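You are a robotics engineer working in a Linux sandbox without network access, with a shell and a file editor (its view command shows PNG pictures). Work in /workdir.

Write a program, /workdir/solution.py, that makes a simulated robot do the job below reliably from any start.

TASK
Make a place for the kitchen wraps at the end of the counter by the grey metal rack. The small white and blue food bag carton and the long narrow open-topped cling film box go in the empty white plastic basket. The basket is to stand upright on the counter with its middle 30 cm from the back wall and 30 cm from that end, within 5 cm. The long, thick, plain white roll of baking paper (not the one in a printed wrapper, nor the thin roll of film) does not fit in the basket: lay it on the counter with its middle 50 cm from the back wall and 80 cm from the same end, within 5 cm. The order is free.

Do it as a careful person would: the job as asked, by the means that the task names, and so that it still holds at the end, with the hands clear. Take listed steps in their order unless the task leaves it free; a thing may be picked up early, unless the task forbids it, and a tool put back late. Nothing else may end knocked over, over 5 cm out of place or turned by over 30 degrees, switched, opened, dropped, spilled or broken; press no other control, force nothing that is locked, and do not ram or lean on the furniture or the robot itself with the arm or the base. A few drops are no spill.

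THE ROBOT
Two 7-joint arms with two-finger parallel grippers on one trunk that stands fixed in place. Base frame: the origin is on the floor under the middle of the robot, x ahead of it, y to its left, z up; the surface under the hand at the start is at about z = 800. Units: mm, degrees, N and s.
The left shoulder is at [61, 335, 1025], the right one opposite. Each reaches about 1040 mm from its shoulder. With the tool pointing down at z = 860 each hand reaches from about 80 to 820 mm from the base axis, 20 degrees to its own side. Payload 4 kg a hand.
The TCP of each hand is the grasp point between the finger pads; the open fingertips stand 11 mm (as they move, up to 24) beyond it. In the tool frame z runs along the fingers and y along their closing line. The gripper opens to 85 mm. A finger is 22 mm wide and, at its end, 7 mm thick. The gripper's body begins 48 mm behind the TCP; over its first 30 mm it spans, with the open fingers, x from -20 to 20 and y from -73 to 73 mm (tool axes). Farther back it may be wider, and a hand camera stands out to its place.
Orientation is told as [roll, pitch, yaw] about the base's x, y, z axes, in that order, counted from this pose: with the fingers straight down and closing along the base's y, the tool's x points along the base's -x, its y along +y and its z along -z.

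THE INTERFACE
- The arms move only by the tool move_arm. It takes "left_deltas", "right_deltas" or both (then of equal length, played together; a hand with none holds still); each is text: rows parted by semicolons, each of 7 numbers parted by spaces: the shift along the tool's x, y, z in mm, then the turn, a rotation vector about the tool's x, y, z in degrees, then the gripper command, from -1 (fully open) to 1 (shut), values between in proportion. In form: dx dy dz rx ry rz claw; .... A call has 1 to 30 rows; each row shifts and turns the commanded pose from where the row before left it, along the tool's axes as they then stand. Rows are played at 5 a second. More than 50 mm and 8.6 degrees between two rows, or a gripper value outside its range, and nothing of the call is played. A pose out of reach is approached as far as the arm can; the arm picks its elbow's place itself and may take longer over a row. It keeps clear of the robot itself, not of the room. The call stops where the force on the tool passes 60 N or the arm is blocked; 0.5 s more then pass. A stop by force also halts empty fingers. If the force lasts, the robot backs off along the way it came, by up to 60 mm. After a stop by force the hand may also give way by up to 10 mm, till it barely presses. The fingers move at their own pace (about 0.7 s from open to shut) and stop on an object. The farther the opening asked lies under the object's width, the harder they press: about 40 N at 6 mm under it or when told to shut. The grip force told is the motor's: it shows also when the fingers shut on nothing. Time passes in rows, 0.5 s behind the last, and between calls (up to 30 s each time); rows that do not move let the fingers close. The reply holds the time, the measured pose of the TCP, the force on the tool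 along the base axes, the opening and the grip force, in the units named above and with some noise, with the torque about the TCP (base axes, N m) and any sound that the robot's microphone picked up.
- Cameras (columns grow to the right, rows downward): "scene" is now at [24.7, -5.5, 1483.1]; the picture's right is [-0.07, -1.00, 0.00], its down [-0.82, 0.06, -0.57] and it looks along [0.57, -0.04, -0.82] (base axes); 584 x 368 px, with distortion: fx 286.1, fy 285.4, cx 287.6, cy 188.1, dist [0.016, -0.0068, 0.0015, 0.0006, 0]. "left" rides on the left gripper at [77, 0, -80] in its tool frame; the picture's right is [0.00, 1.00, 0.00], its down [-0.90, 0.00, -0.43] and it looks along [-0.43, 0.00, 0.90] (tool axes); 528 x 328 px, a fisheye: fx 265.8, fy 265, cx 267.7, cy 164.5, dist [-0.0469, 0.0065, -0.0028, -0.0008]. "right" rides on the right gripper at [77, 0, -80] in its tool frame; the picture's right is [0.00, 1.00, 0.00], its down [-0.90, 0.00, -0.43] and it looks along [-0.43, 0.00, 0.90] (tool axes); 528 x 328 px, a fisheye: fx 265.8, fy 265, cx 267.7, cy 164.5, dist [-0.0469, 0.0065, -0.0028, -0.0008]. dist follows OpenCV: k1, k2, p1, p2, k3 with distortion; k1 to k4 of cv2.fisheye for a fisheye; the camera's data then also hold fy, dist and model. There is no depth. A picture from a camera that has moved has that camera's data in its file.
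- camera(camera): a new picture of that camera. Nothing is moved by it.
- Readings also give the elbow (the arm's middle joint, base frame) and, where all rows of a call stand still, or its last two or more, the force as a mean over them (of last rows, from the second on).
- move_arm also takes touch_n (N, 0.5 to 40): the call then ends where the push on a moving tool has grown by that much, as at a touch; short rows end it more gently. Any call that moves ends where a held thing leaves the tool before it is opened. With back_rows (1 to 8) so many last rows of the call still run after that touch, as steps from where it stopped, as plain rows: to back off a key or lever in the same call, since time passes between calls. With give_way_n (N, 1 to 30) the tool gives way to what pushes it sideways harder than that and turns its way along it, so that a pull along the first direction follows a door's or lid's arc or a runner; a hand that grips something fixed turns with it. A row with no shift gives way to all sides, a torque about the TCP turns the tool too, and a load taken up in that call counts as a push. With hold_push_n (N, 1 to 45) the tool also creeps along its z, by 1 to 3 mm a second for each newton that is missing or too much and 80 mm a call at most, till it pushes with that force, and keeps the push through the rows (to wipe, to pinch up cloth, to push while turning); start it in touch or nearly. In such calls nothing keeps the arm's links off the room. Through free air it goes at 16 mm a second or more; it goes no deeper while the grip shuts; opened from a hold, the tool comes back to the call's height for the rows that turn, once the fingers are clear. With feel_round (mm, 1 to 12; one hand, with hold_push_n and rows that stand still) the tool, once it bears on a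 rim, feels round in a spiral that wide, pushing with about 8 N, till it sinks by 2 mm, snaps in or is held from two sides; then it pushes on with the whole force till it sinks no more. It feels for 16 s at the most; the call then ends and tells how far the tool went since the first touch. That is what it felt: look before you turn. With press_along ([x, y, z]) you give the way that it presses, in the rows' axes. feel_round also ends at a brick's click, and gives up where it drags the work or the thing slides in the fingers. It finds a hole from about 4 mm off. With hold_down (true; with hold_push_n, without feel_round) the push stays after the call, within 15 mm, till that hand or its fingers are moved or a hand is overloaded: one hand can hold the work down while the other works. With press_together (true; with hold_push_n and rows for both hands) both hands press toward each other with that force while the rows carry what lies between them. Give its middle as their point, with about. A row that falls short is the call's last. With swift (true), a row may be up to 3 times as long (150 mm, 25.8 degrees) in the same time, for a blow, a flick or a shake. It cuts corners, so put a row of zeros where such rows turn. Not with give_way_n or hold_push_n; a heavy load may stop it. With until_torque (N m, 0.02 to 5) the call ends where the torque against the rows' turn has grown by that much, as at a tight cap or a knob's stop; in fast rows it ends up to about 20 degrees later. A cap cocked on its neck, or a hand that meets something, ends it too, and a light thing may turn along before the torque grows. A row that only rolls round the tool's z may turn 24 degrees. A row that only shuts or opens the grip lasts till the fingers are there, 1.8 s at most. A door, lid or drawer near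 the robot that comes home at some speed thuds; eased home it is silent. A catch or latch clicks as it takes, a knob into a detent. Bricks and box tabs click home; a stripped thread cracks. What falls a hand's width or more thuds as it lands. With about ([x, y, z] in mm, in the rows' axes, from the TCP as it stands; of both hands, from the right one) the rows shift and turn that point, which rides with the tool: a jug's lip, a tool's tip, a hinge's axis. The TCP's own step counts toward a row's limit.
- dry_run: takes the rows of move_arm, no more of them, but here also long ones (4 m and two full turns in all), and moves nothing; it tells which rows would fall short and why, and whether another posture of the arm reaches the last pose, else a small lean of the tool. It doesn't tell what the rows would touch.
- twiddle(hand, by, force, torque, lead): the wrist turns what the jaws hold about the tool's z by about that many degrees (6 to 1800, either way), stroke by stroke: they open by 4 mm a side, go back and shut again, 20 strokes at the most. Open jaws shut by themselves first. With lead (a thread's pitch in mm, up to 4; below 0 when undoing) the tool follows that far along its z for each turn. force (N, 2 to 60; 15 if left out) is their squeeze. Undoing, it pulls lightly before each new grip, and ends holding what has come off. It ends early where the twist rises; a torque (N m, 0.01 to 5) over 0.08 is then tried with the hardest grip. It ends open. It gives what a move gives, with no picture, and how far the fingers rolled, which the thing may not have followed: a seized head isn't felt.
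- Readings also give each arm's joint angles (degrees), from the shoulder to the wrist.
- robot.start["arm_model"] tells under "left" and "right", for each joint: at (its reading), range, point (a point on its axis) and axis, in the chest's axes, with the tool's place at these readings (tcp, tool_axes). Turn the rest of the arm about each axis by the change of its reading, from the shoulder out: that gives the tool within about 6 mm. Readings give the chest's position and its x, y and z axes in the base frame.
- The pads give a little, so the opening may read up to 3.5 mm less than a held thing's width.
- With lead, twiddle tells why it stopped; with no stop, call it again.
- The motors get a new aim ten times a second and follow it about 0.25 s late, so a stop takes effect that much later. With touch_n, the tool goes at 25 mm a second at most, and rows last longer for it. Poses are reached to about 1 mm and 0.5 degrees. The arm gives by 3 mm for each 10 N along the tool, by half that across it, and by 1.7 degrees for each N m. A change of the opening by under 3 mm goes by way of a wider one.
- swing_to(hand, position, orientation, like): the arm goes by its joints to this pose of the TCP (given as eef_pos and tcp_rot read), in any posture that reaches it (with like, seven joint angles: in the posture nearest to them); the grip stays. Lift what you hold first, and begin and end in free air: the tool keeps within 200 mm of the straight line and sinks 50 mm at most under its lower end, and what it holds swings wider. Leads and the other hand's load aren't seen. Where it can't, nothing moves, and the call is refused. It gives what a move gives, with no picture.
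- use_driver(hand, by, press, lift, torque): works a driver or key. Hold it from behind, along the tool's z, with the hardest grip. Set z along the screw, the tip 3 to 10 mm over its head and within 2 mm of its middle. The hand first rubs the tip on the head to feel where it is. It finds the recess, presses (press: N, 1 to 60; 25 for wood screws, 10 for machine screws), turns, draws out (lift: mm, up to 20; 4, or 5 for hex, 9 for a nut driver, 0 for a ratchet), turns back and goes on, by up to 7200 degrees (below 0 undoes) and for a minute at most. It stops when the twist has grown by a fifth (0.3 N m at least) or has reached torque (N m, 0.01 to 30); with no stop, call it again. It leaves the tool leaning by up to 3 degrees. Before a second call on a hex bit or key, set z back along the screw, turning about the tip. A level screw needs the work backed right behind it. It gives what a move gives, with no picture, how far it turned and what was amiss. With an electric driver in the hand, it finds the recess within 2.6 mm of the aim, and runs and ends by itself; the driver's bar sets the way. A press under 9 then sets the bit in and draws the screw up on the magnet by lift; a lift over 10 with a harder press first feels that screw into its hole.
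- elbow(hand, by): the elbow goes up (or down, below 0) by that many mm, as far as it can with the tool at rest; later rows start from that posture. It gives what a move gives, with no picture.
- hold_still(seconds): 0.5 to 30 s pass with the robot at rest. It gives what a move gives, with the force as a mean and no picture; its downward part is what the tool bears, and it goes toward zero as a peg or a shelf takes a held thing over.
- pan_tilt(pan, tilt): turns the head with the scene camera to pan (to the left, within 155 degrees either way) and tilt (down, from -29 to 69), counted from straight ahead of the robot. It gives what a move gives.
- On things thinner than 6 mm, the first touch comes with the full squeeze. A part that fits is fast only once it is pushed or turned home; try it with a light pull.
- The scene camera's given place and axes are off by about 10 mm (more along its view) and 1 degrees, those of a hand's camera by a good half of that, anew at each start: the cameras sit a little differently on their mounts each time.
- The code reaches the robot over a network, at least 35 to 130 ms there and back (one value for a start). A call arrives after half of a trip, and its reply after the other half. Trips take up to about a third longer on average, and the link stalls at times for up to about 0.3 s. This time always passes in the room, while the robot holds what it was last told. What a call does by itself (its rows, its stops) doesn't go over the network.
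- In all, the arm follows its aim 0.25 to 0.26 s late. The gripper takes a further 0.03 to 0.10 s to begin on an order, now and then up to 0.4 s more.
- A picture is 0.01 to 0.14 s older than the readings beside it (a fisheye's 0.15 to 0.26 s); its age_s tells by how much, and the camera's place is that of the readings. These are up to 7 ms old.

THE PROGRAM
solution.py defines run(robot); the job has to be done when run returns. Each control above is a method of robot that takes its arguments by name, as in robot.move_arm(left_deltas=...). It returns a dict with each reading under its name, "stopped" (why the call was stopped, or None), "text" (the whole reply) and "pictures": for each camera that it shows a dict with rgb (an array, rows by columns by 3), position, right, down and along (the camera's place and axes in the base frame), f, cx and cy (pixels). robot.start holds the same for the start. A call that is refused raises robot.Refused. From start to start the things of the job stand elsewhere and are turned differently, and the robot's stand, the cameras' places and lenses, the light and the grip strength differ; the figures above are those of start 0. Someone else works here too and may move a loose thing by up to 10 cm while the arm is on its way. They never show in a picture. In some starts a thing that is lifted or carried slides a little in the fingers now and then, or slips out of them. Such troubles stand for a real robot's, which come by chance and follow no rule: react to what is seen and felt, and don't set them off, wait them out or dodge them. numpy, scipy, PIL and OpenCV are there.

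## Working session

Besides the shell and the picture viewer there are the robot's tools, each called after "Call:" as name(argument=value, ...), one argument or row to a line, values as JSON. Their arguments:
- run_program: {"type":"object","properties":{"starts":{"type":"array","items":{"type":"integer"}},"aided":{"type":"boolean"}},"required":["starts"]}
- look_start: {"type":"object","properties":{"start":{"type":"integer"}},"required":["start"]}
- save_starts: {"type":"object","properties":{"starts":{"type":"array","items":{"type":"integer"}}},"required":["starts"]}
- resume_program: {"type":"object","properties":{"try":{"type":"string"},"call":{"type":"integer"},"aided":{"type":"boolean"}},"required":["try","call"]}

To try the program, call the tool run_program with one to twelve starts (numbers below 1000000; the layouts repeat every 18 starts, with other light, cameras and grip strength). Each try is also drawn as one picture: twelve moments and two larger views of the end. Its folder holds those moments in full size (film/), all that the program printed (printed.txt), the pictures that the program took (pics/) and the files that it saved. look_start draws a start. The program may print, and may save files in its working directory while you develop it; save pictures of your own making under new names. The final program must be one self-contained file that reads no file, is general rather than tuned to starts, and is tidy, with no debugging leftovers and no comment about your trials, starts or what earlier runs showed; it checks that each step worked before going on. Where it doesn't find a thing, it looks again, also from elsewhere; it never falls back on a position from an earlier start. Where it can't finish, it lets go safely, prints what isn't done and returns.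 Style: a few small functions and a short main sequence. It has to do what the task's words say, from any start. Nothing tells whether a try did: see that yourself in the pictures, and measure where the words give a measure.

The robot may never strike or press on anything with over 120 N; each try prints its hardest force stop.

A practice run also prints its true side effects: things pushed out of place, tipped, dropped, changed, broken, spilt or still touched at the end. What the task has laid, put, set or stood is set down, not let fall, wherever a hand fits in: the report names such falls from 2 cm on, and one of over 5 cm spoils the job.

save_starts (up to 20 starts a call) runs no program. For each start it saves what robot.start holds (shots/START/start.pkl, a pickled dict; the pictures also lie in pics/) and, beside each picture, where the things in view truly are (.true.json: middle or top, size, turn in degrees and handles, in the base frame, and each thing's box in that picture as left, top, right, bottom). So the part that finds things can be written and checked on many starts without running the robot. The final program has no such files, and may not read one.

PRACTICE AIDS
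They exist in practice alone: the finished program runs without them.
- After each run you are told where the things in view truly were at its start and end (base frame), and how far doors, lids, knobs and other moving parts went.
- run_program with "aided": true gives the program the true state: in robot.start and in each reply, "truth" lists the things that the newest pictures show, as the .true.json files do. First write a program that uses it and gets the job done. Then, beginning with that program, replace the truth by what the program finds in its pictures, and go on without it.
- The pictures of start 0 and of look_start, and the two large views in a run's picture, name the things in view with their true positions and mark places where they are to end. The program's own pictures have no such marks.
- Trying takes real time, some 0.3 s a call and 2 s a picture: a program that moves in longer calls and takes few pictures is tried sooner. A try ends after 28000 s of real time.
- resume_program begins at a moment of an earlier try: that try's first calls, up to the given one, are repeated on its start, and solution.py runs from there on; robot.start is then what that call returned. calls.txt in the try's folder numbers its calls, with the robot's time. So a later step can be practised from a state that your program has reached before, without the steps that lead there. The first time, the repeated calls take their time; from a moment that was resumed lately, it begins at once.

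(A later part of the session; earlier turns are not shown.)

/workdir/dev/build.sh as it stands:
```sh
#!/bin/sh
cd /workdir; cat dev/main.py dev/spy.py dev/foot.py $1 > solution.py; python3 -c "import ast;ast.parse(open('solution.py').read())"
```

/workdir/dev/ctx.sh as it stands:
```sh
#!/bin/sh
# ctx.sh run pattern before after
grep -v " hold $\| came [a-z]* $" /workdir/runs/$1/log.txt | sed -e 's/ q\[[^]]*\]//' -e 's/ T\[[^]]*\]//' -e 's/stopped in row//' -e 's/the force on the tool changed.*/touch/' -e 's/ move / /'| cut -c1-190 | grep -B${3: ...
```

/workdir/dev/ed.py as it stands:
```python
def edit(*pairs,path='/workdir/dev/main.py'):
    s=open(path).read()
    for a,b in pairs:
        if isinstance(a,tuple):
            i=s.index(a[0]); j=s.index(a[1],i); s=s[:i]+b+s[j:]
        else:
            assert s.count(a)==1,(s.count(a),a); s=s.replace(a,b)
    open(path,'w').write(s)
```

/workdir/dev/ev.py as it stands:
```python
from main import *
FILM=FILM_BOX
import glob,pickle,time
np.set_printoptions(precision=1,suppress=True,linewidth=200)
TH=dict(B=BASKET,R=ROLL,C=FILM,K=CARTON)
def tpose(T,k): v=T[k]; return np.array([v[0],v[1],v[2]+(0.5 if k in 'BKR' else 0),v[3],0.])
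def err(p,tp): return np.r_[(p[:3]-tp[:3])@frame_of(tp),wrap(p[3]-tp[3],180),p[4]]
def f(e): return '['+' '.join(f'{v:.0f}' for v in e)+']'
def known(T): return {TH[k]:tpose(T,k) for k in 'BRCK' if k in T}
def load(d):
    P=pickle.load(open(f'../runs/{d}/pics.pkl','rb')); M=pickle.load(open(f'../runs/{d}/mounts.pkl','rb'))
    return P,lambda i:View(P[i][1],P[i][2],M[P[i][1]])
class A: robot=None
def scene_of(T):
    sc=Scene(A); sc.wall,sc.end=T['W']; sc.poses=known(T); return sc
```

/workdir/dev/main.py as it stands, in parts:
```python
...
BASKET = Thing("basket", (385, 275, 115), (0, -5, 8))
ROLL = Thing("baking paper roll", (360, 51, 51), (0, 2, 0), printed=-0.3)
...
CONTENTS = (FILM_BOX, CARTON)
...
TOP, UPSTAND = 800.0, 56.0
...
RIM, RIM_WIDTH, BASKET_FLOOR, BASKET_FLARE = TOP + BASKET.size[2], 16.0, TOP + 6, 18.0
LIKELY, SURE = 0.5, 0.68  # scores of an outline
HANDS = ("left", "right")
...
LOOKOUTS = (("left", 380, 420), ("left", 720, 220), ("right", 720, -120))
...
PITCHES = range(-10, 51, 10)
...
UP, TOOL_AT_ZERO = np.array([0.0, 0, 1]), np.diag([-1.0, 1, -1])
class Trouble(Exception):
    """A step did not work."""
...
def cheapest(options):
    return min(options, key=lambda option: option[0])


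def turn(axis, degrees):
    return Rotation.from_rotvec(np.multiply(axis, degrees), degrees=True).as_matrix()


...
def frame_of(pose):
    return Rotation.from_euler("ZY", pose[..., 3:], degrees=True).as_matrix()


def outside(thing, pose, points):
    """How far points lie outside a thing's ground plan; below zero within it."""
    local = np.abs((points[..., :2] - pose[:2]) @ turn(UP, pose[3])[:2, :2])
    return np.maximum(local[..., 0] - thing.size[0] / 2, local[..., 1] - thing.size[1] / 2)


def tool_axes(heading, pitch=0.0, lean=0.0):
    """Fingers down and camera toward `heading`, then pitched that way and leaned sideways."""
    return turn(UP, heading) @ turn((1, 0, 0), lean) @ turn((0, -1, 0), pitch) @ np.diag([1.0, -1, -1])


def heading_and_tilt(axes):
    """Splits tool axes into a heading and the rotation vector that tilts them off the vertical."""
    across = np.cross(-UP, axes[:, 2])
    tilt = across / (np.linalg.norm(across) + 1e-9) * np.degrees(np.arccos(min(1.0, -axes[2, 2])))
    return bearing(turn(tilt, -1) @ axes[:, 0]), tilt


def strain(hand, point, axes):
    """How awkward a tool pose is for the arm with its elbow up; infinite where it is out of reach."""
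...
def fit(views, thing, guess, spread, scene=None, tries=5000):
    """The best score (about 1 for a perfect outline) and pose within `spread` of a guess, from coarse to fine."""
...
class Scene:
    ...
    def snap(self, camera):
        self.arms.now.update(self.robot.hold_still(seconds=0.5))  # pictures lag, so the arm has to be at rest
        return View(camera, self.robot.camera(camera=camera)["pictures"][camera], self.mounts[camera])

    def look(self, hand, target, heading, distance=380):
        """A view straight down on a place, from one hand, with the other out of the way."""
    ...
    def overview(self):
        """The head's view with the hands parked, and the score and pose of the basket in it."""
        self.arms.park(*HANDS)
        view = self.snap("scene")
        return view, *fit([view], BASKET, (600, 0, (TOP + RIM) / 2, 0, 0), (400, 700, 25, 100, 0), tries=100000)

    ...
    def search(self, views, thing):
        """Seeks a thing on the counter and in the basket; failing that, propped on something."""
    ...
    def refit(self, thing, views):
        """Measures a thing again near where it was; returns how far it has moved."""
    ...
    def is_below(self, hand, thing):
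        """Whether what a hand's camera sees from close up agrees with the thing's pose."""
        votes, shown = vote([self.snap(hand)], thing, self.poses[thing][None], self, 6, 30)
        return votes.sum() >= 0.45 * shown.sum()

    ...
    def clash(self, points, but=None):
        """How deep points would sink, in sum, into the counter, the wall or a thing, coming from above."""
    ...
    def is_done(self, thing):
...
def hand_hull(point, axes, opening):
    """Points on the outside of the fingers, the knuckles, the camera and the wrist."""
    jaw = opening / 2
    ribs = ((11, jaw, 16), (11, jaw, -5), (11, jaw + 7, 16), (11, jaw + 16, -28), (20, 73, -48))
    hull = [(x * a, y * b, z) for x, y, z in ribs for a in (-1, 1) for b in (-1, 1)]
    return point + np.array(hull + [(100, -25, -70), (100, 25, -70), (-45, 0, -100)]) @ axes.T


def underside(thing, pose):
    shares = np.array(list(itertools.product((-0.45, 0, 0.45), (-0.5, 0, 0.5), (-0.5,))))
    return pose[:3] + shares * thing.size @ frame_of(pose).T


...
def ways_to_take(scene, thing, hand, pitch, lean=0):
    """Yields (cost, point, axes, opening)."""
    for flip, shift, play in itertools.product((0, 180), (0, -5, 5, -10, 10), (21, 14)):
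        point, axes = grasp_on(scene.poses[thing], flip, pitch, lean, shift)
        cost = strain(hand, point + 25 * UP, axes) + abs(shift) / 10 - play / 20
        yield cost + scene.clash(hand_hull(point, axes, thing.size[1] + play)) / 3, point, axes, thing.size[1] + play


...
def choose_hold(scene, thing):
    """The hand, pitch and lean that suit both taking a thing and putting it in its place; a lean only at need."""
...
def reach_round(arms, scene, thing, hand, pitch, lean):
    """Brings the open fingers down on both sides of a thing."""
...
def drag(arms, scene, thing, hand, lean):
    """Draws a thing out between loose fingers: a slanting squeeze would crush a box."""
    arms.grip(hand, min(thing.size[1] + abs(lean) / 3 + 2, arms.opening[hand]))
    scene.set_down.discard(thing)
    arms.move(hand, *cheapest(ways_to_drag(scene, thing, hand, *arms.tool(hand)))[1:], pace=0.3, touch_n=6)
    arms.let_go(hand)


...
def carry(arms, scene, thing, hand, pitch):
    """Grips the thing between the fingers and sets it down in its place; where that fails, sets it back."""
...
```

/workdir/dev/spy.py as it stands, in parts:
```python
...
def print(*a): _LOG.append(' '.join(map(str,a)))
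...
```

```bash
cd /workdir && grep -E "BELOW|CHOOSE|Looking|FIT_M|FIND_C" runs/013_start0/log.txt; grep -c . runs/013_start0/log.txt; grep -E "FIT [BRCK]" runs/013_start0/log.txt | cut -c1-120
```

```text
   FIT_MOUNTS 0.20 {'scene': [4.0, 1.5, -18.5, -0.6, -0.3, 0.0], 'left': [8.1, -6.7, 2.1, 0.0, 0.0, -0.2], 'right': [1.5, -2.8, -8.1, -0.0, -0.3, 0.2]}
   FIND_CORNER 1002.0 -698.0 (1000.0, -700.0)
   CHOOSE_HOLD ('left', 0, 0)
   BELOW C 0.91 42
   CHOOSE_HOLD ('right', 30, 0)
   BELOW K 1.15 82
   CHOOSE_HOLD ('left', 10, 0)
   BELOW R 0.93 40
214
   FIT B n1 [400 700 25 100 0] 0.90 [459 -107 859 1 0] err[11 1 2 1]
   FIT B n1 [60 60 35 6 3] 0.91 [464 -108 852 1 -1] err[16 -0 -5 1]
   FIT B n1 [60 60 35 6 3] 0.72 [452 -98 862 1 -1] err[4 10 5 1]
   FIT B n1 [60 60 35 6 3] 0.72 [439 -109 861 1 1] err[-9 -1 4 1]
   FIT B n1 [60 60 35 6 3] 0.74 [448 -106 851 2 1] err[0 2 -6 2]
   FIT B n1 [60 60 35 6 3] 0.73 [449 -110 850 1 1] err[1 -2 -7 1]
   FIT B n1 [400 700 25 100 0] 0.91 [443 -106 864 1 0] err[-5 2 7 1]
   FIT B n5 [370 650 0 100 0] 0.89 [449 -110 858 1 0] err[1 -2 0 1]
   FIT R n5 [370 650 0 100 0] 0.84 [752 162 826 -25 0] err[0 3 0 0]
   FIT C n5 [370 650 0 100 0] 0.83 [442 445 824 19 0] err[1 1 0 -0]
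   FIT C n5 [90 90 0 100 0] 0.24 [482 -109 830 1 0] err[-141 -536 6 -18]
   FIT K n5 [370 650 0 100 0] 0.99 [761 -46 826 89 0] err[1 -2 0 0]
   FIT K n5 [90 90 0 100 0] 0.36 [395 -110 832 91 0] err[-69 363 6 2]
   FIT C n2 [120 120 0 40 0] 0.85 [442 444 824 19 0] err[1 -0 0 -0]
   FIT B n2 [120 120 0 40 0] 0.81 [450 -107 858 0 0] err[2 1 0 0]
   FIT B n2 [120 120 0 40 0] 0.75 [448 -108 858 1 0] err[1 -0 0 1]
   FIT C n2 [120 120 0 40 0] 0.74 [448 -70 830 1 0] err[1 2 -2 1]
   FIT K n2 [120 120 0 40 0] 1.14 [759 -46 826 89 0] err[1 0 0 0]
   FIT B n2 [120 120 0 40 0] 0.84 [448 -108 858 1 0] err[1 0 0 1]
   FIT B n2 [120 120 0 40 0] 0.99 [447 -105 858 0 0] err[0 1 0 0]
   FIT K n2 [120 120 0 40 0] 1.07 [448 -143 832 1 0] err[0 -0 2 1]
   FIT B n2 [120 120 0 40 0] 1.00 [446 -106 858 0 0] err[-1 -0 0 0]
   FIT B n2 [120 120 0 40 0] 0.90 [449 -105 858 -0 0] err[3 2 -0 -0]
   FIT B n2 [120 120 0 40 0] 1.00 [699 -398 858 1 0] err[0 -0 0 1]
   FIT R n2 [120 120 0 40 0] 0.96 [752 161 826 -24 0] err[0 1 0 1]
   FIT R n2 [120 120 0 40 0] 0.94 [503 101 826 -24 0] err[1 1 0 1]
   FIT B n1 [400 700 25 100 0] 0.93 [700 -394 863 1 0] err[1 4 6 1]
   FIT B n5 [370 650 0 100 0] 0.94 [702 -399 858 1 0] err[3 -1 0 1]
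   FIT R n5 [370 650 0 100 0] 0.73 [502 103 826 -25 0] err[-1 2 0 0]
   FIT C n5 [370 650 0 100 0] 0.80 [700 -361 824 1 0] err[1 1 -8 1]
   FIT C n5 [90 90 0 100 0] 0.80 [698 -361 830 1 0] err[-1 1 -2 1]
   FIT K n5 [370 650 0 100 0] 0.68 [702 -437 826 1 0] err[2 -2 -4 -0]
   FIT K n5 [90 90 0 100 0] 0.80 [702 -435 832 1 0] err[2 -0 2 -0]
```

View /workdir/runs/013_start0/film.png

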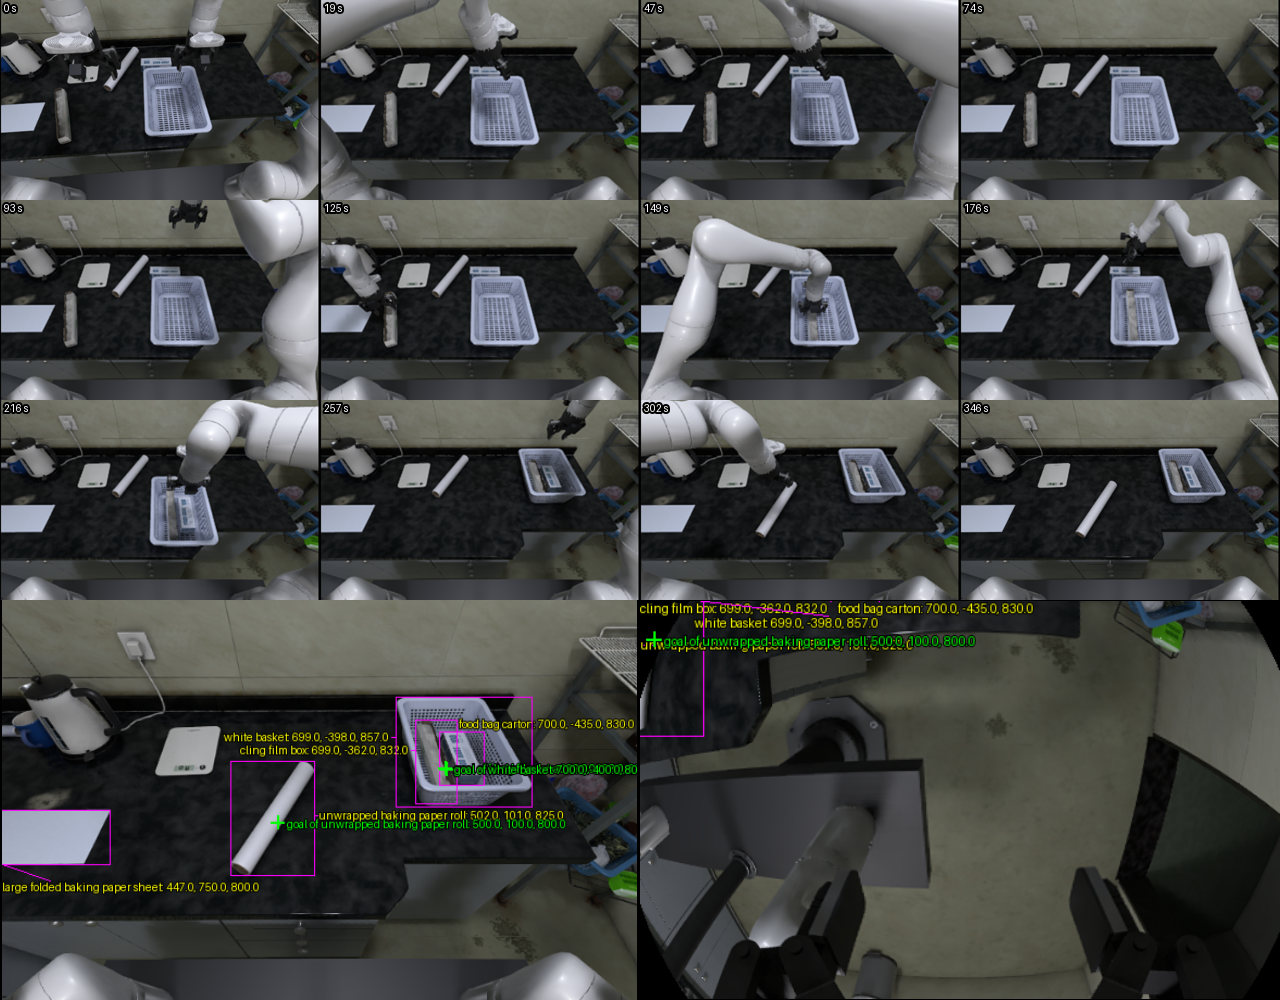

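Call:
run_program(
  starts=[1,8,34,3,4,5],
  aided=true,
)

```text
start 1: the program ran to its end; ended at 1071 s after 515 calls; force stops 0; side effects: carton was dropped, not set down; picture: runs/014_start1/film.png
truly, at the start (base frame, mm): food bag carton middle [843.0, 126.0, 826.0], turned 81.0 degrees; white basket top [417.0, 136.0, 804.0], turned -84.0 degrees; cling film box middle [530.0, 468.0, 824.0], turned -148.0 degrees; white basket middle [417.0, 136.0, 857.0], turned -84.0 degrees; counter end top [730.0, -400.0, 800.0], turned -90.0 degrees; unwrapped baking paper roll middle [697.0, 156.0, 825.0], turned 72.0 degrees; black counter top [660.0, 490.0, 800.0], turned -90.0 degrees
truly, at the end (base frame, mm): food bag carton middle [789.0, 138.0, 826.0], turned 72.0 degrees; white basket top [750.0, -347.0, 804.0], turned -82.0 degrees; cling film box middle [785.0, -342.0, 832.0], turned 98.0 degrees; white basket middle [750.0, -347.0, 857.0], turned -82.0 degrees; counter end top [730.0, -400.0, 800.0], turned -90.0 degrees; unwrapped baking paper roll middle [550.0, 154.0, 825.0], turned 72.0 degrees; black counter top [660.0, 490.0, 800.0], turned -90.0 degrees
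truly, parts that move: carton flap turns from 0 (shut) to 170 (open) degrees: 0 at the start, 0 to 0 on the way, 0 at the end; kitchen scale tare button slides from 0 (shut) to 2 (open) mm: -0 at the start, -0 to -0 on the way, -0 at the end; kettle switch turns from 0 (shut) to 14 (open) degrees: 0 at the start, 0 to 0 on the way, 0 at the end; right wide cupboard door turns from 0 (shut) to 108 (open) degrees: 0 at the start, 0 to 0 on the way, 0 at the end; second drawer slides from 0 (shut) to 595 (open) mm: 0 at the start, 0 to 0 on the way, 0 at the end; third drawer slides from 0 (shut) to 595 (open) mm: 0 at the start, 0 to 0 on the way, 0 at the end
Looking again: the cling film box slipped out. Looking again: the food bag carton slipped out. Looking again: the food bag carton slipped out. Looking again: the food bag carton slipped out. Looking again: the food bag carton slipped out. Looking again: the food bag carton slipped out. Looking again: the food bag carton slipped out. Looking again: the baking paper roll slipped out. Not in place: food bag carton. t=1071 cpu=138

start 8: the program ran to its end; ended at 351 s after 178 calls; force stops 0; side effects: none; picture: runs/014_start8/film.png
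truly, at the start (base frame, mm): food bag carton middle [787.0, -107.0, 826.0], turned 133.0 degrees; white basket top [419.0, 49.0, 804.0], turned 178.0 degrees; cling film box middle [355.0, 429.0, 824.0], turned 77.0 degrees; white basket middle [419.0, 49.0, 857.0], turned 178.0 degrees; counter end top [680.0, -400.0, 800.0], turned -90.0 degrees; unwrapped baking paper roll middle [774.0, 312.0, 825.0], turned 0.0 degrees; black counter top [610.0, 490.0, 800.0], turned -90.0 degrees; kitchen scale tare button middle [645.0, 390.0, 819.0], slid to -0.0 (shut 0.0, open 2.0); carton flap middle [723.0, -39.0, 824.0], turned to 0.0 degrees (shut 0.0, open 170.0)
truly, at the end (base frame, mm): food bag carton middle [696.0, -392.0, 830.0], turned -2.0 degrees; white basket top [696.0, -355.0, 804.0], turned 178.0 degrees; cling film box middle [697.0, -316.0, 832.0], turned -3.0 degrees; white basket middle [696.0, -355.0, 857.0], turned 178.0 degrees; counter end top [680.0, -400.0, 800.0], turned -90.0 degrees; unwrapped baking paper roll middle [499.0, 149.0, 825.0], turned 1.0 degrees; black counter top [610.0, 490.0, 800.0], turned -90.0 degrees; large folded baking paper sheet middle [447.0, 800.0, 800.0], its own corners [[368.0, 620.0, 800.0], [368.0, 620.0, 800.0], [367.0, 980.0, 800.0], [367.0, 980.0, 800.0]], 52% lying open
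truly, parts that move: kitchen scale tare button slides from 0 (shut) to 2 (open) mm: -0 at the start, -0 to -0 on the way, -0 at the end; carton flap turns from 0 (shut) to 170 (open) degrees: 0 at the start, 0 to 0 on the way, 0 at the end; right wide cupboard door turns from 0 (shut) to 108 (open) degrees: 0 at the start, 0 to 0 on the way, 0 at the end; second drawer slides from 0 (shut) to 595 (open) mm: 0 at the start, 0 to 0 on the way, 0 at the end; kettle lid turns from 0 (shut) to 82 (open) degrees: -0 at the start, -0 to -0 on the way, -0 at the end; kettle switch turns from 0 (shut) to 14 (open) degrees: 0 at the start, 0 to 0 on the way, 0 at the end; third drawer slides from 0 (shut) to 595 (open) mm: 0 at the start, 0 to 0 on the way, 0 at the end
Everything is in place. t=351 cpu=22

start 34: the program ran to its end; ended at 428 s after 208 calls; force stops 0; side effects: none; picture: runs/014_start34/film.png
truly, at the start (base frame, mm): food bag carton middle [857.0, -146.0, 826.0], turned -166.0 degrees; white basket top [420.0, 35.0, 804.0], turned 98.0 degrees; cling film box middle [478.0, 426.0, 824.0], turned 9.0 degrees; white basket middle [420.0, 35.0, 857.0], turned 98.0 degrees; counter end top [730.0, -450.0, 800.0], turned -90.0 degrees; unwrapped baking paper roll middle [717.0, 95.0, 825.0], turned 68.0 degrees; black counter top [660.0, 440.0, 800.0], turned -90.0 degrees; carton flap middle [767.0, -168.0, 824.0], turned to 0.0 degrees (shut 0.0, open 170.0); kitchen scale tare button middle [699.0, 340.0, 819.0], slid to -0.0 (shut 0.0, open 2.0)
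truly, at the end (base frame, mm): food bag carton middle [708.0, -401.0, 830.0], turned -80.0 degrees; white basket top [746.0, -397.0, 804.0], turned 99.0 degrees; cling film box middle [783.0, -391.0, 832.0], turned -81.0 degrees; white basket middle [746.0, -397.0, 857.0], turned 99.0 degrees; unwrapped baking paper roll middle [547.0, 102.0, 825.0], turned 68.0 degrees; black counter top [660.0, 440.0, 800.0], turned -90.0 degrees
truly, parts that move: carton flap turns from 0 (shut) to 170 (open) degrees: 0 at the start, 0 to 0 on the way, 0 at the end; kitchen scale tare button slides from 0 (shut) to 2 (open) mm: -0 at the start, -0 to -0 on the way, -0 at the end; kettle switch turns from 0 (shut) to 14 (open) degrees: 0 at the start, 0 to 0 on the way, 0 at the end; right wide cupboard door turns from 0 (shut) to 108 (open) degrees: 0 at the start, 0 to 0 on the way, 0 at the end; front dust tab turns from 0 (shut) to 150 (open) degrees: 0 at the start, 0 to 0 on the way, 0 at the end; second drawer slides from 0 (shut) to 595 (open) mm: 0 at the start, 0 to 0 on the way, 0 at the end; third drawer slides from 0 (shut) to 595 (open) mm: 0 at the start, 0 to 0 on the way, 0 at the end
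Looking again: the food bag carton slipped out. Everything is in place. t=428 cpu=45

start 3: the program ran to its end; ended at 340 s after 171 calls; force stops 0; side effects: none; picture: runs/014_start3/film.png
truly, at the start (base frame, mm): food bag carton middle [725.0, -208.0, 826.0], turned -145.0 degrees; white basket top [383.0, -89.0, 804.0], turned 63.0 degrees; cling film box middle [405.0, 383.0, 824.0], turned -143.0 degrees; white basket middle [383.0, -89.0, 857.0], turned 63.0 degrees; counter end top [630.0, -500.0, 800.0], turned -90.0 degrees; unwrapped baking paper roll middle [709.0, 185.0, 825.0], turned 0.0 degrees; black counter top [560.0, 390.0, 800.0], turned -90.0 degrees; carton flap middle [649.0, -262.0, 824.0], turned to 0.0 degrees (shut 0.0, open 170.0)
truly, at the end (base frame, mm): food bag carton middle [618.0, -428.0, 830.0], turned -116.0 degrees; white basket top [647.0, -445.0, 804.0], turned 64.0 degrees; cling film box middle [680.0, -461.0, 832.0], turned -116.0 degrees; white basket middle [647.0, -445.0, 857.0], turned 64.0 degrees; counter end top [630.0, -500.0, 800.0], turned -90.0 degrees; unwrapped baking paper roll middle [452.0, 53.0, 825.0], turned 0.0 degrees; black counter top [560.0, 390.0, 800.0], turned -90.0 degrees; large folded baking paper sheet middle [397.0, 700.0, 800.0], its own corners [[318.0, 520.0, 800.0], [318.0, 520.0, 800.0], [317.0, 880.0, 800.0], [317.0, 880.0, 800.0]], 52% lying open
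truly, parts that move: carton flap turns from 0 (shut) to 170 (open) degrees: 0 at the start, 0 to 0 on the way, 0 at the end; kitchen scale tare button slides from 0 (shut) to 2 (open) mm: -0 at the start, -0 to -0 on the way, -0 at the end; kettle switch turns from 0 (shut) to 14 (open) degrees: 0 at the start, 0 to 0 on the way, 0 at the end; kettle lid turns from 0 (shut) to 82 (open) degrees: -0 at the start, -0 to -0 on the way, -0 at the end; right wide cupboard door turns from 0 (shut) to 108 (open) degrees: 0 at the start, 0 to 0 on the way, 0 at the end; front dust tab turns from 0 (shut) to 150 (open) degrees: 0 at the start, 0 to 0 on the way, 0 at the end; second drawer slides from 0 (shut) to 595 (open) mm: 0 at the start, 0 to 0 on the way, 0 at the end; third drawer slides from 0 (shut) to 595 (open) mm: 0 at the start, 0 to 0 on the way, 0 at the end
Everything is in place. t=340 cpu=29

start 4: the program ran to its end; ended at 683 s after 334 calls; force stops 0; side effects: none; picture: runs/014_start4/film.png
truly, at the start (base frame, mm): food bag carton middle [655.0, -42.0, 826.0], turned -12.0 degrees; white basket top [359.0, 50.0, 804.0], turned -90.0 degrees; cling film box middle [381.0, 515.0, 824.0], turned 26.0 degrees; white basket middle [359.0, 50.0, 857.0], turned -90.0 degrees; counter end top [680.0, -400.0, 800.0], turned -90.0 degrees; unwrapped baking paper roll middle [624.0, 285.0, 825.0], turned 0.0 degrees; black counter top [610.0, 490.0, 800.0], turned -90.0 degrees; dark tea box middle [678.0, -868.0, 905.0], turned -86.0 degrees
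truly, at the end (base frame, mm): food bag carton middle [656.0, -349.0, 830.0], turned -87.0 degrees; white basket top [692.0, -348.0, 804.0], turned -87.0 degrees; cling film box middle [730.0, -346.0, 832.0], turned -87.0 degrees; white basket middle [692.0, -348.0, 857.0], turned -87.0 degrees; counter end top [680.0, -400.0, 800.0], turned -90.0 degrees; unwrapped baking paper roll middle [500.0, 149.0, 826.0], turned -1.0 degrees; black counter top [610.0, 490.0, 800.0], turned -90.0 degrees; large folded baking paper sheet middle [447.0, 800.0, 800.0], its own corners [[368.0, 620.0, 800.0], [368.0, 620.0, 800.0], [367.0, 980.0, 800.0], [367.0, 980.0, 800.0]], 52% lying open
truly, parts that move: kitchen scale tare button slides from 0 (shut) to 2 (open) mm: -0 at the start, -0 to -0 on the way, -0 at the end; carton flap turns from 0 (shut) to 170 (open) degrees: 0 at the start, 0 to 0 on the way, 0 at the end; kettle switch turns from 0 (shut) to 14 (open) degrees: 0 at the start, 0 to 0 on the way, 0 at the end; right wide cupboard door turns from 0 (shut) to 108 (open) degrees: 0 at the start, 0 to 0 on the way, 0 at the end; second drawer slides from 0 (shut) to 595 (open) mm: 0 at the start, 0 to 0 on the way, 0 at the end; third drawer slides from 0 (shut) to 595 (open) mm: 0 at the start, 0 to 0 on the way, 0 at the end
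Looking again: the baking paper roll slipped out. Looking again: the baking paper roll slipped out. Looking again: the food bag carton was not set down in its place. Everything is in place. t=683 cpu=85

start 5: the program ran to its end; ended at 341 s after 171 calls; force stops 0; side effects: none; picture: runs/014_start5/film.png
truly, at the start (base frame, mm): food bag carton middle [739.0, -175.0, 826.0], turned 87.0 degrees; white basket top [453.0, -43.0, 804.0], turned 82.0 degrees; cling film box middle [485.0, 335.0, 824.0], turned -177.0 degrees; white basket middle [453.0, -43.0, 857.0], turned 82.0 degrees; counter end top [730.0, -450.0, 800.0], turned -90.0 degrees; unwrapped baking paper roll middle [808.0, 134.0, 825.0], turned -35.0 degrees; black counter top [660.0, 440.0, 800.0], turned -90.0 degrees; carton flap middle [744.0, -82.0, 824.0], turned to 0.0 degrees (shut 0.0, open 170.0)
truly, at the end (base frame, mm): food bag carton middle [710.0, -397.0, 830.0], turned 84.0 degrees; cling film box middle [785.0, -403.0, 833.0], turned 83.0 degrees; white basket middle [747.0, -398.0, 857.0], turned 84.0 degrees; unwrapped baking paper roll middle [555.0, 103.0, 825.0], turned -35.0 degrees; black counter top [660.0, 440.0, 800.0], turned -90.0 degrees; large folded baking paper sheet middle [497.0, 750.0, 800.0], its own corners [[418.0, 570.0, 800.0], [418.0, 570.0, 800.0], [417.0, 930.0, 800.0], [417.0, 930.0, 800.0]], 52% lying open
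truly, parts that move: carton flap turns from 0 (shut) to 170 (open) degrees: 0 at the start, 0 to 0 on the way, 0 at the end; kitchen scale tare button slides from 0 (shut) to 2 (open) mm: -0 at the start, -0 to -0 on the way, -0 at the end; top drawer slides from 0 (shut) to 595 (open) mm: 0 at the start, 0 to 0 on the way, 0 at the end; kettle switch turns from 0 (shut) to 14 (open) degrees: 0 at the start, 0 to 0 on the way, 0 at the end; second drawer slides from 0 (shut) to 595 (open) mm: 0 at the start, 0 to 0 on the way, 0 at the end; third drawer slides from 0 (shut) to 595 (open) mm: 0 at the start, 0 to 0 on the way, 0 at the end
Everything is in place. t=341 cpu=42
```

```bash
cd /workdir/dev && ./ctx.sh 014_start1 "slipped out" 7 0 | cut -c1-170
```

```text
   FIT C n2 [120 120 0 40 0] 0.82 [530 468 824 32 0] err[-0 -0 0 0]
#48 124.3 l p[530 469 955] r[0 10 -148] F[0.9 -0.8 0.0] o69.3 g0.2 
#49 127.8 l p[531 469 881] r[0 10 -148] F[0.1 0.0 -0.6] o69.3 g0.0 
   BELOW C 0.85 40
#52 134.0 l p[529 466 831] r[-0 10 -148] F[0.0 -0.5 0.9] o69.3 g0.0 
#53 135.7 l p[529 467 832] r[-0 10 -148] F[0.0 -0.3 -0.2] o48.0 g21.7 
#54 138.0 l p[529 468 972] r[-0 10 -148] F[0.4 0.9 -0.4] o43.0 g0.1 C(525, 471, 824, -148, 0) STOP  6 (left hand): the held thing left the tool; the commanded pose is now
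Looking again: the cling film box slipped out.
--
#178 386.8 r p[781 132 836] r[-0 50 -102] F[-0.8 0.0 0.2] o85.1 g0.1 
#179 388.0 r p[781 132 839] r[0 50 -102] F[0.0 0.5 3.7] o74.4 g1.8 K(782, 132, 826, 78, 0) 
#180 389.0 r p[782 132 840] r[0 50 -102] F[-0.8 -0.8 3.6] o73.2 g4.5 
#181 390.1 r p[782 132 840] r[1 50 -102] F[-0.2 -1.1 4.7] o71.7 g4.7 
#182 391.4 r p[781 132 841] r[0 50 -102] F[0.7 -0.3 4.8] o70.2 g3.8 
#183 392.4 r p[782 132 841] r[0 50 -102] F[-1.0 -1.2 5.0] o69.8 g5.3 
#184 393.5 r p[779 131 847] r[-0 50 -103] F[0.1 -0.5 -3.4] o66.4 g0.0 K(778, 132, 826, 78, 0) STOP  3 (right hand): the held thing left the tool; the commanded pose is no
Looking again: the food bag carton slipped out.
--
   BELOW K 1.14 71
#214 457.3 r p[781 133 836] r[0 50 -103] F[-1.3 0.1 2.6] o85.7 g0.1 
#215 459.8 r p[782 132 838] r[1 49 -102] F[-1.6 -1.5 4.7] o75.7 g4.2 K(782, 133, 826, 77, 0) STOP  1 (right hand): the held thing left the tool; the commanded pose is now
#216 461.4 r p[782 132 840] r[0 49 -103] F[-0.2 -1.7 5.6] o72.2 g1.1 K(783, 134, 826, 77, 0) 
#217 462.4 r p[782 132 840] r[1 49 -102] F[-0.6 -0.9 4.9] o71.8 g4.7 
#218 463.4 r p[782 132 840] r[1 50 -102] F[-0.3 -0.5 5.2] o71.2 g5.5 
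#219 464.5 r p[778 132 848] r[0 49 -103] F[-0.4 0.2 -3.0] o71.6 g0.0 K(779, 136, 826, 76, 0) STOP  3 (right hand): the held thing left the tool; the commanded pose is now
Looking again: the food bag carton slipped out.
--
#251 529.8 r p[780 135 840] r[0 50 -103] F[-0.4 -1.5 3.1] o71.9 g3.8 
#252 530.6 r p[780 135 840] r[0 50 -103] F[-1.0 -1.2 3.5] o71.9 g4.1 
#253 531.6 r p[780 135 841] r[0 50 -104] F[0.1 -1.2 4.8] o70.3 g3.9 
#254 532.5 r p[780 135 842] r[-0 50 -104] F[0.3 -0.1 4.0] o68.7 g3.2 
#255 533.5 r p[780 136 842] r[0 50 -103] F[0.9 0.4 4.0] o67.1 g4.4 K(781, 137, 826, 77, 0) 
#256 534.3 r p[780 136 843] r[0 50 -103] F[-0.2 -0.1 4.6] o66.8 g5.4 
#257 535.4 r p[778 136 854] r[-0 50 -104] F[-0.2 0.1 -2.3] o64.0 g0.2 K(778, 136, 835, 76, 1) STOP  3 (right hand): the held thing left the tool; the commanded pose is no
Looking again: the food bag carton slipped out.
--
#283 587.7 r p[783 138 955] r[1 51 -103] F[-0.9 -0.4 0.0] o84.6 g0.0 
#284 591.1 r p[785 139 884] r[-0 50 -104] F[0.3 -0.1 -1.0] o84.6 g0.1 
   BELOW K 1.20 68
#287 597.5 r p[781 140 836] r[1 50 -103] F[-0.4 0.4 4.1] o85.2 g0.7 
#288 598.5 r p[782 140 839] r[1 50 -103] F[-1.0 -1.5 7.4] o75.3 g4.9 
#289 599.2 r p[782 140 839] r[0 50 -103] F[0.5 -0.6 6.3] o73.9 g5.5 
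#290 600.4 r p[776 140 841] r[-2 50 -105] F[-1.2 -0.3 -4.6] o71.0 g0.0 K(774, 140, 826, 77, 0) STOP  3 (right hand): the held thing left the tool; the commanded pose is n
Looking again: the food bag carton slipped out.
--
#322 666.3 r p[779 140 840] r[0 50 -103] F[-0.4 -0.5 2.5] o73.3 g2.8 
#323 667.2 r p[779 139 840] r[0 50 -103] F[-0.5 0.3 3.5] o71.6 g3.3 
#324 668.2 r p[779 139 841] r[0 50 -103] F[-0.7 -0.3 4.0] o70.2 g4.0 
#325 669.0 r p[779 139 842] r[-0 50 -104] F[-0.9 -0.6 4.8] o68.3 g4.5 
#326 669.8 r p[779 139 842] r[0 50 -103] F[0.5 -1.3 4.9] o68.0 g4.9 
#327 670.8 r p[779 139 842] r[0 50 -103] F[-0.3 -1.1 5.4] o67.5 g9.1 
#328 672.6 r p[778 139 977] r[2 51 -102] F[-0.1 -0.4 -1.8] o63.5 g1.6 K(779, 141, 959, 77, 2) 
Looking again: the food bag carton slipped out.
--
#354 726.2 r p[786 139 956] r[0 50 -106] F[0.6 -0.6 1.0] o85.2 g0.0 
#355 729.8 r p[782 142 883] r[0 50 -106] F[0.1 -0.4 0.1] o85.2 g0.0 
   BELOW K 1.15 65
#358 736.0 r p[785 142 836] r[-0 50 -106] F[1.0 -0.5 2.5] o85.2 g0.1 
#359 736.9 r p[785 142 839] r[0 50 -106] F[-0.7 -0.7 5.5] o75.3 g4.4 K(785, 141, 826, 73, 0) 
#360 737.9 r p[786 142 839] r[0 50 -106] F[-1.3 -1.2 6.3] o73.8 g5.2 
#361 739.0 r p[784 140 846] r[-0 49 -107] F[-0.2 0.0 -2.9] o71.2 g0.1 K(784, 140, 826, 73, 0) STOP  3 (right hand): the held thing left the tool; the commanded pose is no
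Looking again: the food bag carton slipped out.
--
   FIT R n2 [120 120 0 40 0] 0.96 [696 156 826 72 0] err[-0 1 0 0]
#415 853.9 l p[696 156 955] r[-0 10 -108] F[0.3 -0.2 -0.1] o72.3 g0.2 
#416 857.4 l p[696 156 882] r[-0 10 -108] F[1.0 0.1 0.5] o72.3 g0.0 
   BELOW R 0.96 40
#419 863.5 l p[696 156 833] r[-0 10 -108] F[-0.6 0.0 0.6] o72.3 g0.0 
#420 865.2 l p[696 156 834] r[0 10 -108] F[0.0 -1.4 0.3] o50.4 g22.4 R(696, 156, 826, 72, 0) 
#421 867.5 l p[696 156 973] r[0 10 -108] F[0.4 0.1 0.0] o43.4 g0.1 K(787, 140, 826, 72, 0) R(725, 147, 826, 71, 66) STOP  6 (left hand): the held thing left the tool; the
Looking again: the baking paper roll slipped out.
```

```bash
cd /workdir/dev && ./ctx.sh 014_start4 "Looking" 6 1 | cut -c1-170; grep -E "CHOOSE|BELOW" ../runs/014_start4/log.txt
```

```text
#137 286.1 l p[625 285 955] r[0 10 -180] F[-0.1 0.3 -0.5] o72.0 g0.1 
#138 289.5 l p[626 285 883] r[-0 10 180] F[0.2 0.8 0.4] o72.0 g0.0 
   BELOW R 0.87 42
#141 295.8 l p[626 286 831] r[-0 10 180] F[-0.4 0.4 -0.6] o72.0 g0.2 
#142 297.2 l p[626 286 832] r[-0 10 180] F[-0.3 -0.5 0.8] o50.9 g20.8 R(624, 286, 826, 0, 0) 
#143 299.2 l p[626 285 867] r[-0 10 180] F[0.2 0.7 0.3] o42.9 g0.1 R(625, 285, 825, 0, 0) STOP  3 (left hand): the held thing left the tool; the commanded pose is now the
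Looking again: the baking paper roll slipped out.
#144 300.2 l p[626 285 867] r[-0 10 180] F[-0.4 0.0 -0.1] o54.9 g0.1 
--
#171 356.6 l p[626 286 882] r[0 10 180] F[-0.3 -0.4 -0.6] o72.5 g0.1 
   BELOW R 0.88 42
#174 362.7 l p[627 286 834] r[-0 10 180] F[0.9 0.5 -0.2] o72.5 g0.0 
#175 364.3 l p[627 286 834] r[-0 10 180] F[0.8 1.2 -0.4] o51.0 g20.5 R(625, 286, 826, 0, 0) 
#176 365.5 l p[627 287 868] r[-0 10 180] F[0.4 -0.6 -2.7] o51.0 g21.2 R(625, 287, 860, 0, 0) 
#177 367.6 l p[501 153 871] r[0 10 180] F[-0.1 0.2 -0.1] o50.2 g1.6 R(498, 145, 826, 0, 15) 
Looking again: the baking paper roll slipped out.
#178 368.6 l p[500 153 869] r[0 10 180] F[0.4 0.0 0.4] o60.1 g0.2 R(498, 145, 826, 0, 14) 
--
#256 520.5 r p[654 -351 1006] r[0 10 93] F[-0.1 -0.2 -0.4] o62.6 g9.7 K(654, -353, 970, -87, 0) 
   FIT B n2 [120 120 0 40 0] 0.86 [693 -348 858 93 0] err[-0 2 0 -0]
#261 529.5 r p[655 -351 866] r[0 10 93] F[-0.3 0.3 0.6] o62.6 g9.0 K(655, -353, 830, -87, 0) STOP  4 (right hand): touch
#262 531.3 r p[656 -350 1007] r[0 10 93] F[-0.2 0.2 -0.5] o62.6 g9.3 K(656, -353, 971, -87, 0) 
#263 532.2 r p[652 -345 1005] r[0 10 92] F[-1.6 -1.0 0.7] o62.6 g9.2 K(652, -348, 970, -88, 0) 
#264 538.7 r p[652 -346 866] r[0 11 92] F[0.5 0.1 0.1] o62.6 g9.7 K(652, -349, 830, -88, 0) STOP  5 (right hand): touch
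Looking again: the food bag carton was not set down in its place.
#265 539.6 r p[652 -346 866] r[0 11 92] F[-0.1 -0.4 0.2] o72.2 g0.0 
   CHOOSE_HOLD ('left', 0, 0)
   BELOW C 0.84 40
   CHOOSE_HOLD ('left', 10, 0)
   BELOW K 1.17 87
   CHOOSE_HOLD ('left', 10, 0)
   BELOW R 0.87 42
   CHOOSE_HOLD ('left', 10, 0)
   BELOW R 0.88 42
   CHOOSE_HOLD ('left', 10, 0)
   BELOW R 0.95 44
   CHOOSE_HOLD ('right', 10, 0)
   BELOW K 0.62 86
   CHOOSE_HOLD ('right', 10, 0)
   BELOW K 1.07 85
```

```bash
cd /workdir/dev && grep -nE "FIT K|BELOW K" ../runs/014_start4/log.txt | cut -c1-150; ./ctx.sh 014_start34 "Looking" 12 1 | cut -c1-170; ./ctx.sh 014_start1 "CHOOSE" 0 0; python3 - <<'E'
import pickle
P=pickle.load(open('/workdir/runs/014_start4/pics.pkl','rb'))
print([(i,p[0],p[1]) for i,p in enumerate(P)])
E
```

```text
54:   FIT K n5 [370 650 0 100 0] 0.83 [657 -43 826 -13 0] err[2 -0 0 -1]
55:   FIT K n5 [90 90 0 100 0] 0.40 [281 94 832 90 0] err[-394 56 6 -78]
98:   FIT K n2 [120 120 0 40 0] 1.07 [656 -42 826 -12 0] err[1 0 0 -0]
103:   BELOW K 1.17 87
128:   FIT K n2 [120 120 0 40 0] 1.05 [324 51 832 90 0] err[-0 1 2 -0]
202:   FIT K n5 [370 650 0 100 0] 0.54 [655 -349 826 -87 0] err[1 0 -3 -0]
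203:   FIT K n5 [90 90 0 100 0] 0.64 [655 -348 832 92 0] err[0 0 2 -1]
247:   FIT K n5 [370 650 0 100 0] 0.56 [654 -348 826 -87 0] err[0 -1 -3 -0]
248:   FIT K n5 [90 90 0 100 0] 0.65 [655 -349 832 92 0] err[1 -0 2 -1]
299:   FIT K n5 [370 650 0 100 0] 0.54 [655 -352 826 -88 0] err[4 -1 -3 -1]
300:   FIT K n5 [90 90 0 100 0] 0.59 [655 -349 832 -88 0] err[1 -0 2 -1]
301:   FIT K n5 [50 50 30 15 30] 0.77 [659 -355 865 -87 -6] err[7 3 35 -0]
302:   FIT K n5 [300 300 60 100 70] 0.78 [659 -354 860 -88 -1] err[6 4 30 -1]
311:   FIT K n2 [120 120 0 40 0] 0.75 [653 -345 860 -88 -1] err[-3 -2 30 -1]
316:   BELOW K 0.62 86
360:   FIT K n5 [370 650 0 100 0] 0.53 [653 -351 826 -88 0] err[2 1 -4 -0]
361:   FIT K n5 [90 90 0 100 0] 0.62 [652 -350 832 -88 0] err[1 0 2 -0]
362:   FIT K n5 [50 50 30 15 30] 0.70 [657 -354 869 -88 -9] err[5 5 39 0]
363:   FIT K n5 [300 300 60 100 70] 0.70 [656 -354 868 -88 -8] err[5 4 38 0]
372:   FIT K n2 [120 120 0 40 0] 1.09 [652 -351 832 -88 0] err[2 0 2 -0]
377:   BELOW K 1.07 85
402:   FIT K n2 [120 120 0 40 0] 1.10 [656 -350 832 93 0] err[1 0 2 -0]
424:   FIT K n5 [370 650 0 100 0] 0.55 [656 -351 826 -88 0] err[2 -0 -3 -1]
425:   FIT K n5 [90 90 0 100 0] 0.68 [656 -350 832 92 0] err[1 0 2 -1]
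#74 169.7 swin r p[828 -197 1067] r[0 27 -165] F[0.1 -0.3 0.1] o85.1 g0.0 
   FIT K n2 [120 120 0 40 0] 1.05 [857 -146 826 15 0] err[0 0 0 1]
#77 172.6 r p[857 -146 955] r[0 30 -165] F[-0.7 0.3 -0.5] o85.1 g0.0 
#78 176.1 r p[857 -147 883] r[0 30 -165] F[-0.1 1.0 -0.5] o85.1 g0.0 
   BELOW K 1.14 78
#81 182.2 r p[858 -147 832] r[-0 30 -165] F[-0.5 0.2 0.7] o85.1 g0.1 
#82 183.2 r p[858 -147 833] r[-0 30 -165] F[0.6 -0.5 -0.4] o73.1 g0.0 
#83 184.1 r p[858 -147 833] r[-0 30 -165] F[0.3 0.2 -0.1] o69.9 g0.0 
#84 185.4 r p[858 -147 833] r[-0 30 -165] F[-0.3 -0.8 -0.2] o67.1 g0.1 K(857, -147, 826, -166, 0) 
#85 186.7 r p[858 -146 834] r[-0 30 -165] F[-0.2 0.1 0.7] o65.0 g2.7 
#86 187.7 r p[858 -146 834] r[0 30 -165] F[-0.2 -0.8 2.6] o64.4 g9.2 K(857, -147, 827, -166, 0) 
#87 189.4 r p[858 -147 941] r[-0 30 -165] F[0.9 1.6 1.9] o62.8 g0.0 K(860, -144, 826, -162, 0) STOP  6 (right hand): the held thing left the tool; the commanded pose is n
Looking again: the food bag carton slipped out.
#88 190.4 r p[857 -146 939] r[-0 30 -165] F[0.0 -0.3 0.4] o72.8 g0.1 
   CHOOSE_HOLD ('left', 10, 0)
--
   CHOOSE_HOLD ('left', 10, 0)
--
   CHOOSE_HOLD ('left', 10, 24)
--
   CHOOSE_HOLD ('left', 20, 12)
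--
   CHOOSE_HOLD ('right', 50, 0)
--
   CHOOSE_HOLD ('right', 50, 0)
--
   CHOOSE_HOLD ('right', 50, 0)
--
   CHOOSE_HOLD ('right', 50, 0)
--
   CHOOSE_HOLD ('right', 50, 0)
--
   CHOOSE_HOLD ('right', 50, 0)
--
   CHOOSE_HOLD ('left', 10, 0)
--
   CHOOSE_HOLD ('left', 10, 24)
--
   CHOOSE_HOLD ('left', 10, 0)
[(0, 0, 'scene'), (1, 0, 'right'), (2, 0, 'left'), (3, 5, 'scene'), (4, 8, 'left'), (5, 11, 'left'), (6, 15, 'right'), (7, 18, 'right'), (8, 21, 'right'), (9, 24, 'right'), (10, 27, 'scene'), (11, 30, 'left'), (12, 33, 'left'), (13, 37, 'right'), (14, 40, 'right'), (15, 44, 'left'), (16, 47, 'left'), (17, 51, 'left'), (18, 57, 'left'), (19, 59, 'scene'), (20, 66, 'left'), (21, 69, 'left'), (22, 72, 'left'), (23, 75, 'left'), (24, 79, 'left'), (25, 89, 'left'), (26, 91, 'scene'), (27, 98, 'left'), (28, 101, 'left'), (29, 105, 'right'), (30, 108, 'right'), (31, 114, 'right'), (32, 116, 'scene'), (33, 126, 'right'), (34, 129, 'right'), (35, 133, 'left'), (36, 136, 'left'), (37, 140, 'left'), (38, 148, 'scene'), (39, 152, 'left'), (40, 155, 'left'), (41, 159, 'right'), (42, 162, 'right'), (43, 166, 'left'), (44, 169, 'left'), (45, 173, 'left'), (46, 182, 'scene'), (47, 186, 'left'), (48, 189, 'left'), (49, 193, 'right'), (50, 196, 'right'), (51, 200, 'left'), (52, 203, 'left'), (53, 207, 'left'), (54, 218, 'left'), (55, 221, 'left'), (56, 224, 'scene'), (57, 227, 'left'), (58, 230, 'left'), (59, 234, 'right'), (60, 237, 'right'), (61, 240, 'right'), (62, 243, 'right'), (63, 247, 'right'), (64, 258, 'right'), (65, 260, 'scene'), (66, 269, 'scene'), (67, 272, 'left'), (68, 275, 'left'), (69, 280, 'right'), (70, 283, 'right'), (71, 286, 'right'), (72, 289, 'right'), (73, 293, 'right'), (74, 303, 'right'), (75, 305, 'scene'), (76, 312, 'right'), (77, 315, 'right'), (78, 318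, 'scene'), (79, 321, 'left'), (80, 324, 'left'), (81, 328, 'right'), (82, 331, 'right')]
```

```bash
cd /workdir/dev && cp main.py main_v13.py && python3 - <<'E'
from ed import edit
edit(
(('    def search(self, views, thing):','    def is_below('),'''    def search(self, views, thing):
        """Seeks a thing on the counter and in the basket, else propped on something; returns whether it shows."""
        def seek(handicap, guess, spread, tries=5000):
            score, pose = fit(views, thing, guess, spread, self, tries)
            return handicap - score, pose

        half = thing.size[2] / 2
        found = [seek(0, (self.wall - 400, self.end + 750, TOP + half, 0, 0), (370, 650, 0, 100, 0), 40000)]
        if thing in CONTENTS:
            found.append(seek(-0.05, (*self.poses[BASKET][:2], BASKET_FLOOR + half, 0, 0), (90, 90, 0, 100, 0)))
        if thing is not BASKET and -cheapest(found)[0] < SURE:
            found.append(seek(0.08, cheapest(found)[1] + (0, 0, 30, 0, 0), (50, 50, 30, 15, 30)))
            found.append(seek(0.08, (*self.poses[BASKET][:2], TOP + 85, 0, 0), (300, 300, 60, 100, 70), 100000))
        cost, pose = cheapest(found)
        if -cost > LIKELY:
            self.poses[thing] = pose
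        return -cost > LIKELY

    def survey(self):
        """Finds all things anew, each time from other places than the time before."""
        for aside in itertools.islice(self.sidesteps, 3):
            view, _, basket = self.overview()
            views = [view] + [self.look(hand, (x, y + 50 * aside, TOP), 25 * aside, 470)
                              for hand, x, y in (*LOOKOUTS, ("right", *basket[:2]))]
            self.poses = {}
            if self.search(views, BASKET) and all([self.search(views, thing) for thing in (ROLL, *CONTENTS)]):
                return

    def track_basket(self, views):
        """Measures the basket again near where it was; returns how far it has moved."""
        before = self.poses[BASKET]
        score, pose = fit(views, BASKET, before, (120, 120, 0, 40, 0), tries=8000)
        if score < LIKELY:
            raise Trouble("the basket is not where it was")
        self.poses[BASKET] = pose
        return np.linalg.norm(pose - before)

    def inspect(self, hand, thing, heading):
        """Measures a thing closely, from two places so that the lamp's glare cannot mislead."""
        pose, left = self.poses[thing], turn(UP, heading)[:, 1]
        views = [self.look(hand, pose[:3] + step * left, heading, 320 + thing.size[2] / 2) for step in (45, -45)]
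        if outside(BASKET, self.poses[BASKET], pose) < 0:
            self.track_basket(views)
        if thing is not BASKET and not self.search(views, thing):
            raise Trouble(f"the {thing.name} is not where it was")

'''),
('scene.refit(BASKET, [scene.snap(hand), scene.snap("scene")]) < 8','scene.track_basket([scene.snap(hand), scene.snap("scene")]) < 8'),
('    scene.refit(BASKET, [scene.snap(hand), scene.snap("scene")])','    scene.track_basket([scene.snap(hand), scene.snap("scene")])'),
(('def grasp_on(','def ways_to_take('),'''def grasp_on(thing, pose, flip, pitch, lean=0, shift=0):
    """The tool pose with the jaws across a thing's middle; a slanting hand grips higher to keep its knuckles off."""
    frame, height = frame_of(pose), 7 + 0.4 * abs(lean) + max(pitch - 25, 0) * (0.3 if thing is ROLL else 0.6)
    return pose[:3] + frame @ (0, shift, height), frame @ tool_axes(flip, pitch, lean)


'''),
('grasp_on(scene.poses[thing], flip','grasp_on(thing, scene.poses[thing], flip'),
('grasp_on(pose, flip, pitch)\n','grasp_on(thing, pose, flip, pitch)\n'),
(('def ways_to_drag(','def choose_hold('),'''def ways_to_drag(scene, thing, hand, point, axes):
    """Yields (cost, point, axes) for a leaning hand to draw a thing to where it can be taken squarely."""
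    pose, after = scene.poses[thing], copy.copy(scene)
    side = frame_of(pose)[:, 1]
    for pull in range(20, 101, 10):
        shift = -pull * side * np.sign(side @ axes[:, 2])
        after.poses = {**scene.poses, thing: pose + (*shift, 0, 0)}
        cost = min(way[0] for hold in itertools.product(HANDS, PITCHES) for way in ways_to_take(after, thing, *hold))
        hull = np.r_[hand_hull(point + shift, axes, thing.size[1] + 10), underside(thing, after.poses[thing])]
        yield min(cost, 30) + strain(hand, point + shift, axes) + scene.clash(hull, but=thing) / 6, point + shift, axes


'''),
('''    axes = cheapest(ways_to_take(scene, thing, hand, pitch, lean))[2]
    scene.inspect(hand, thing, heading_and_tilt(axes)[0])
''',''),
('''            hand, pitch, lean = choose_hold(scene, thing)
            reach_round(arms, scene, thing, hand, pitch, lean)
            if lean:
                drag(arms, scene, thing, hand, lean)
            else:
                carry(arms, scene, thing, hand, pitch)
''','''            fetch(arms, scene, thing)
'''),
('def slide_basket(','''def fetch(arms, scene, thing):
    """Looks at a thing closely, then carries it to its place or, if it lies badly, draws it out."""
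    hand, pitch, lean = choose_hold(scene, thing)
    axes = cheapest(ways_to_take(scene, thing, hand, pitch, lean))[2]
    scene.inspect(hand, thing, heading_and_tilt(axes)[0])
    if not scene.is_done(thing):
        reach_round(arms, scene, thing, hand, pitch, lean)
        if lean:
            drag(arms, scene, thing, hand, lean)
        else:
            carry(arms, scene, thing, hand, pitch)


def slide_basket('''),
)
E
cat t11.py; ./build.sh
```

```text
from ev import *
L=pickle.load(open('layouts.pkl','rb'))
for s,T in L.items():
    sc=scene_of(T); line=f'{s}'; t=time.time()
    for th in ORDER:
        if th is BASKET:
            shift=np.r_[sc.goal(BASKET)-sc.poses[BASKET][:2],0]
            for k in (BASKET,FILM,CARTON): sc.poses[k][:3]+=shift
            continue
        for _ in range(3):
            h,pitch,lean=choose_hold(sc,th); c,p,a,o=cheapest(ways_to_take(sc,th,h,pitch,lean))
            line+=f' | {h[0]} p{pitch} l{lean} {c:.1f}'
            if not lean: break
            c,p2,a2=cheapest(ways_to_drag(sc,th,h,p,a)); d=np.r_[p2-p,bearing((a2@a.T)[:,0]),0]; sc.poses[th]=sc.poses[th]+d; line+=f' drag{f(d)} {c:.1f}'
        c2,p2,a2,pose=cheapest(ways_to_put(sc,th,h,pitch,a)); line+=f' {c2:.1f}'
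        sc.poses[th]=pose
    print(line)
```

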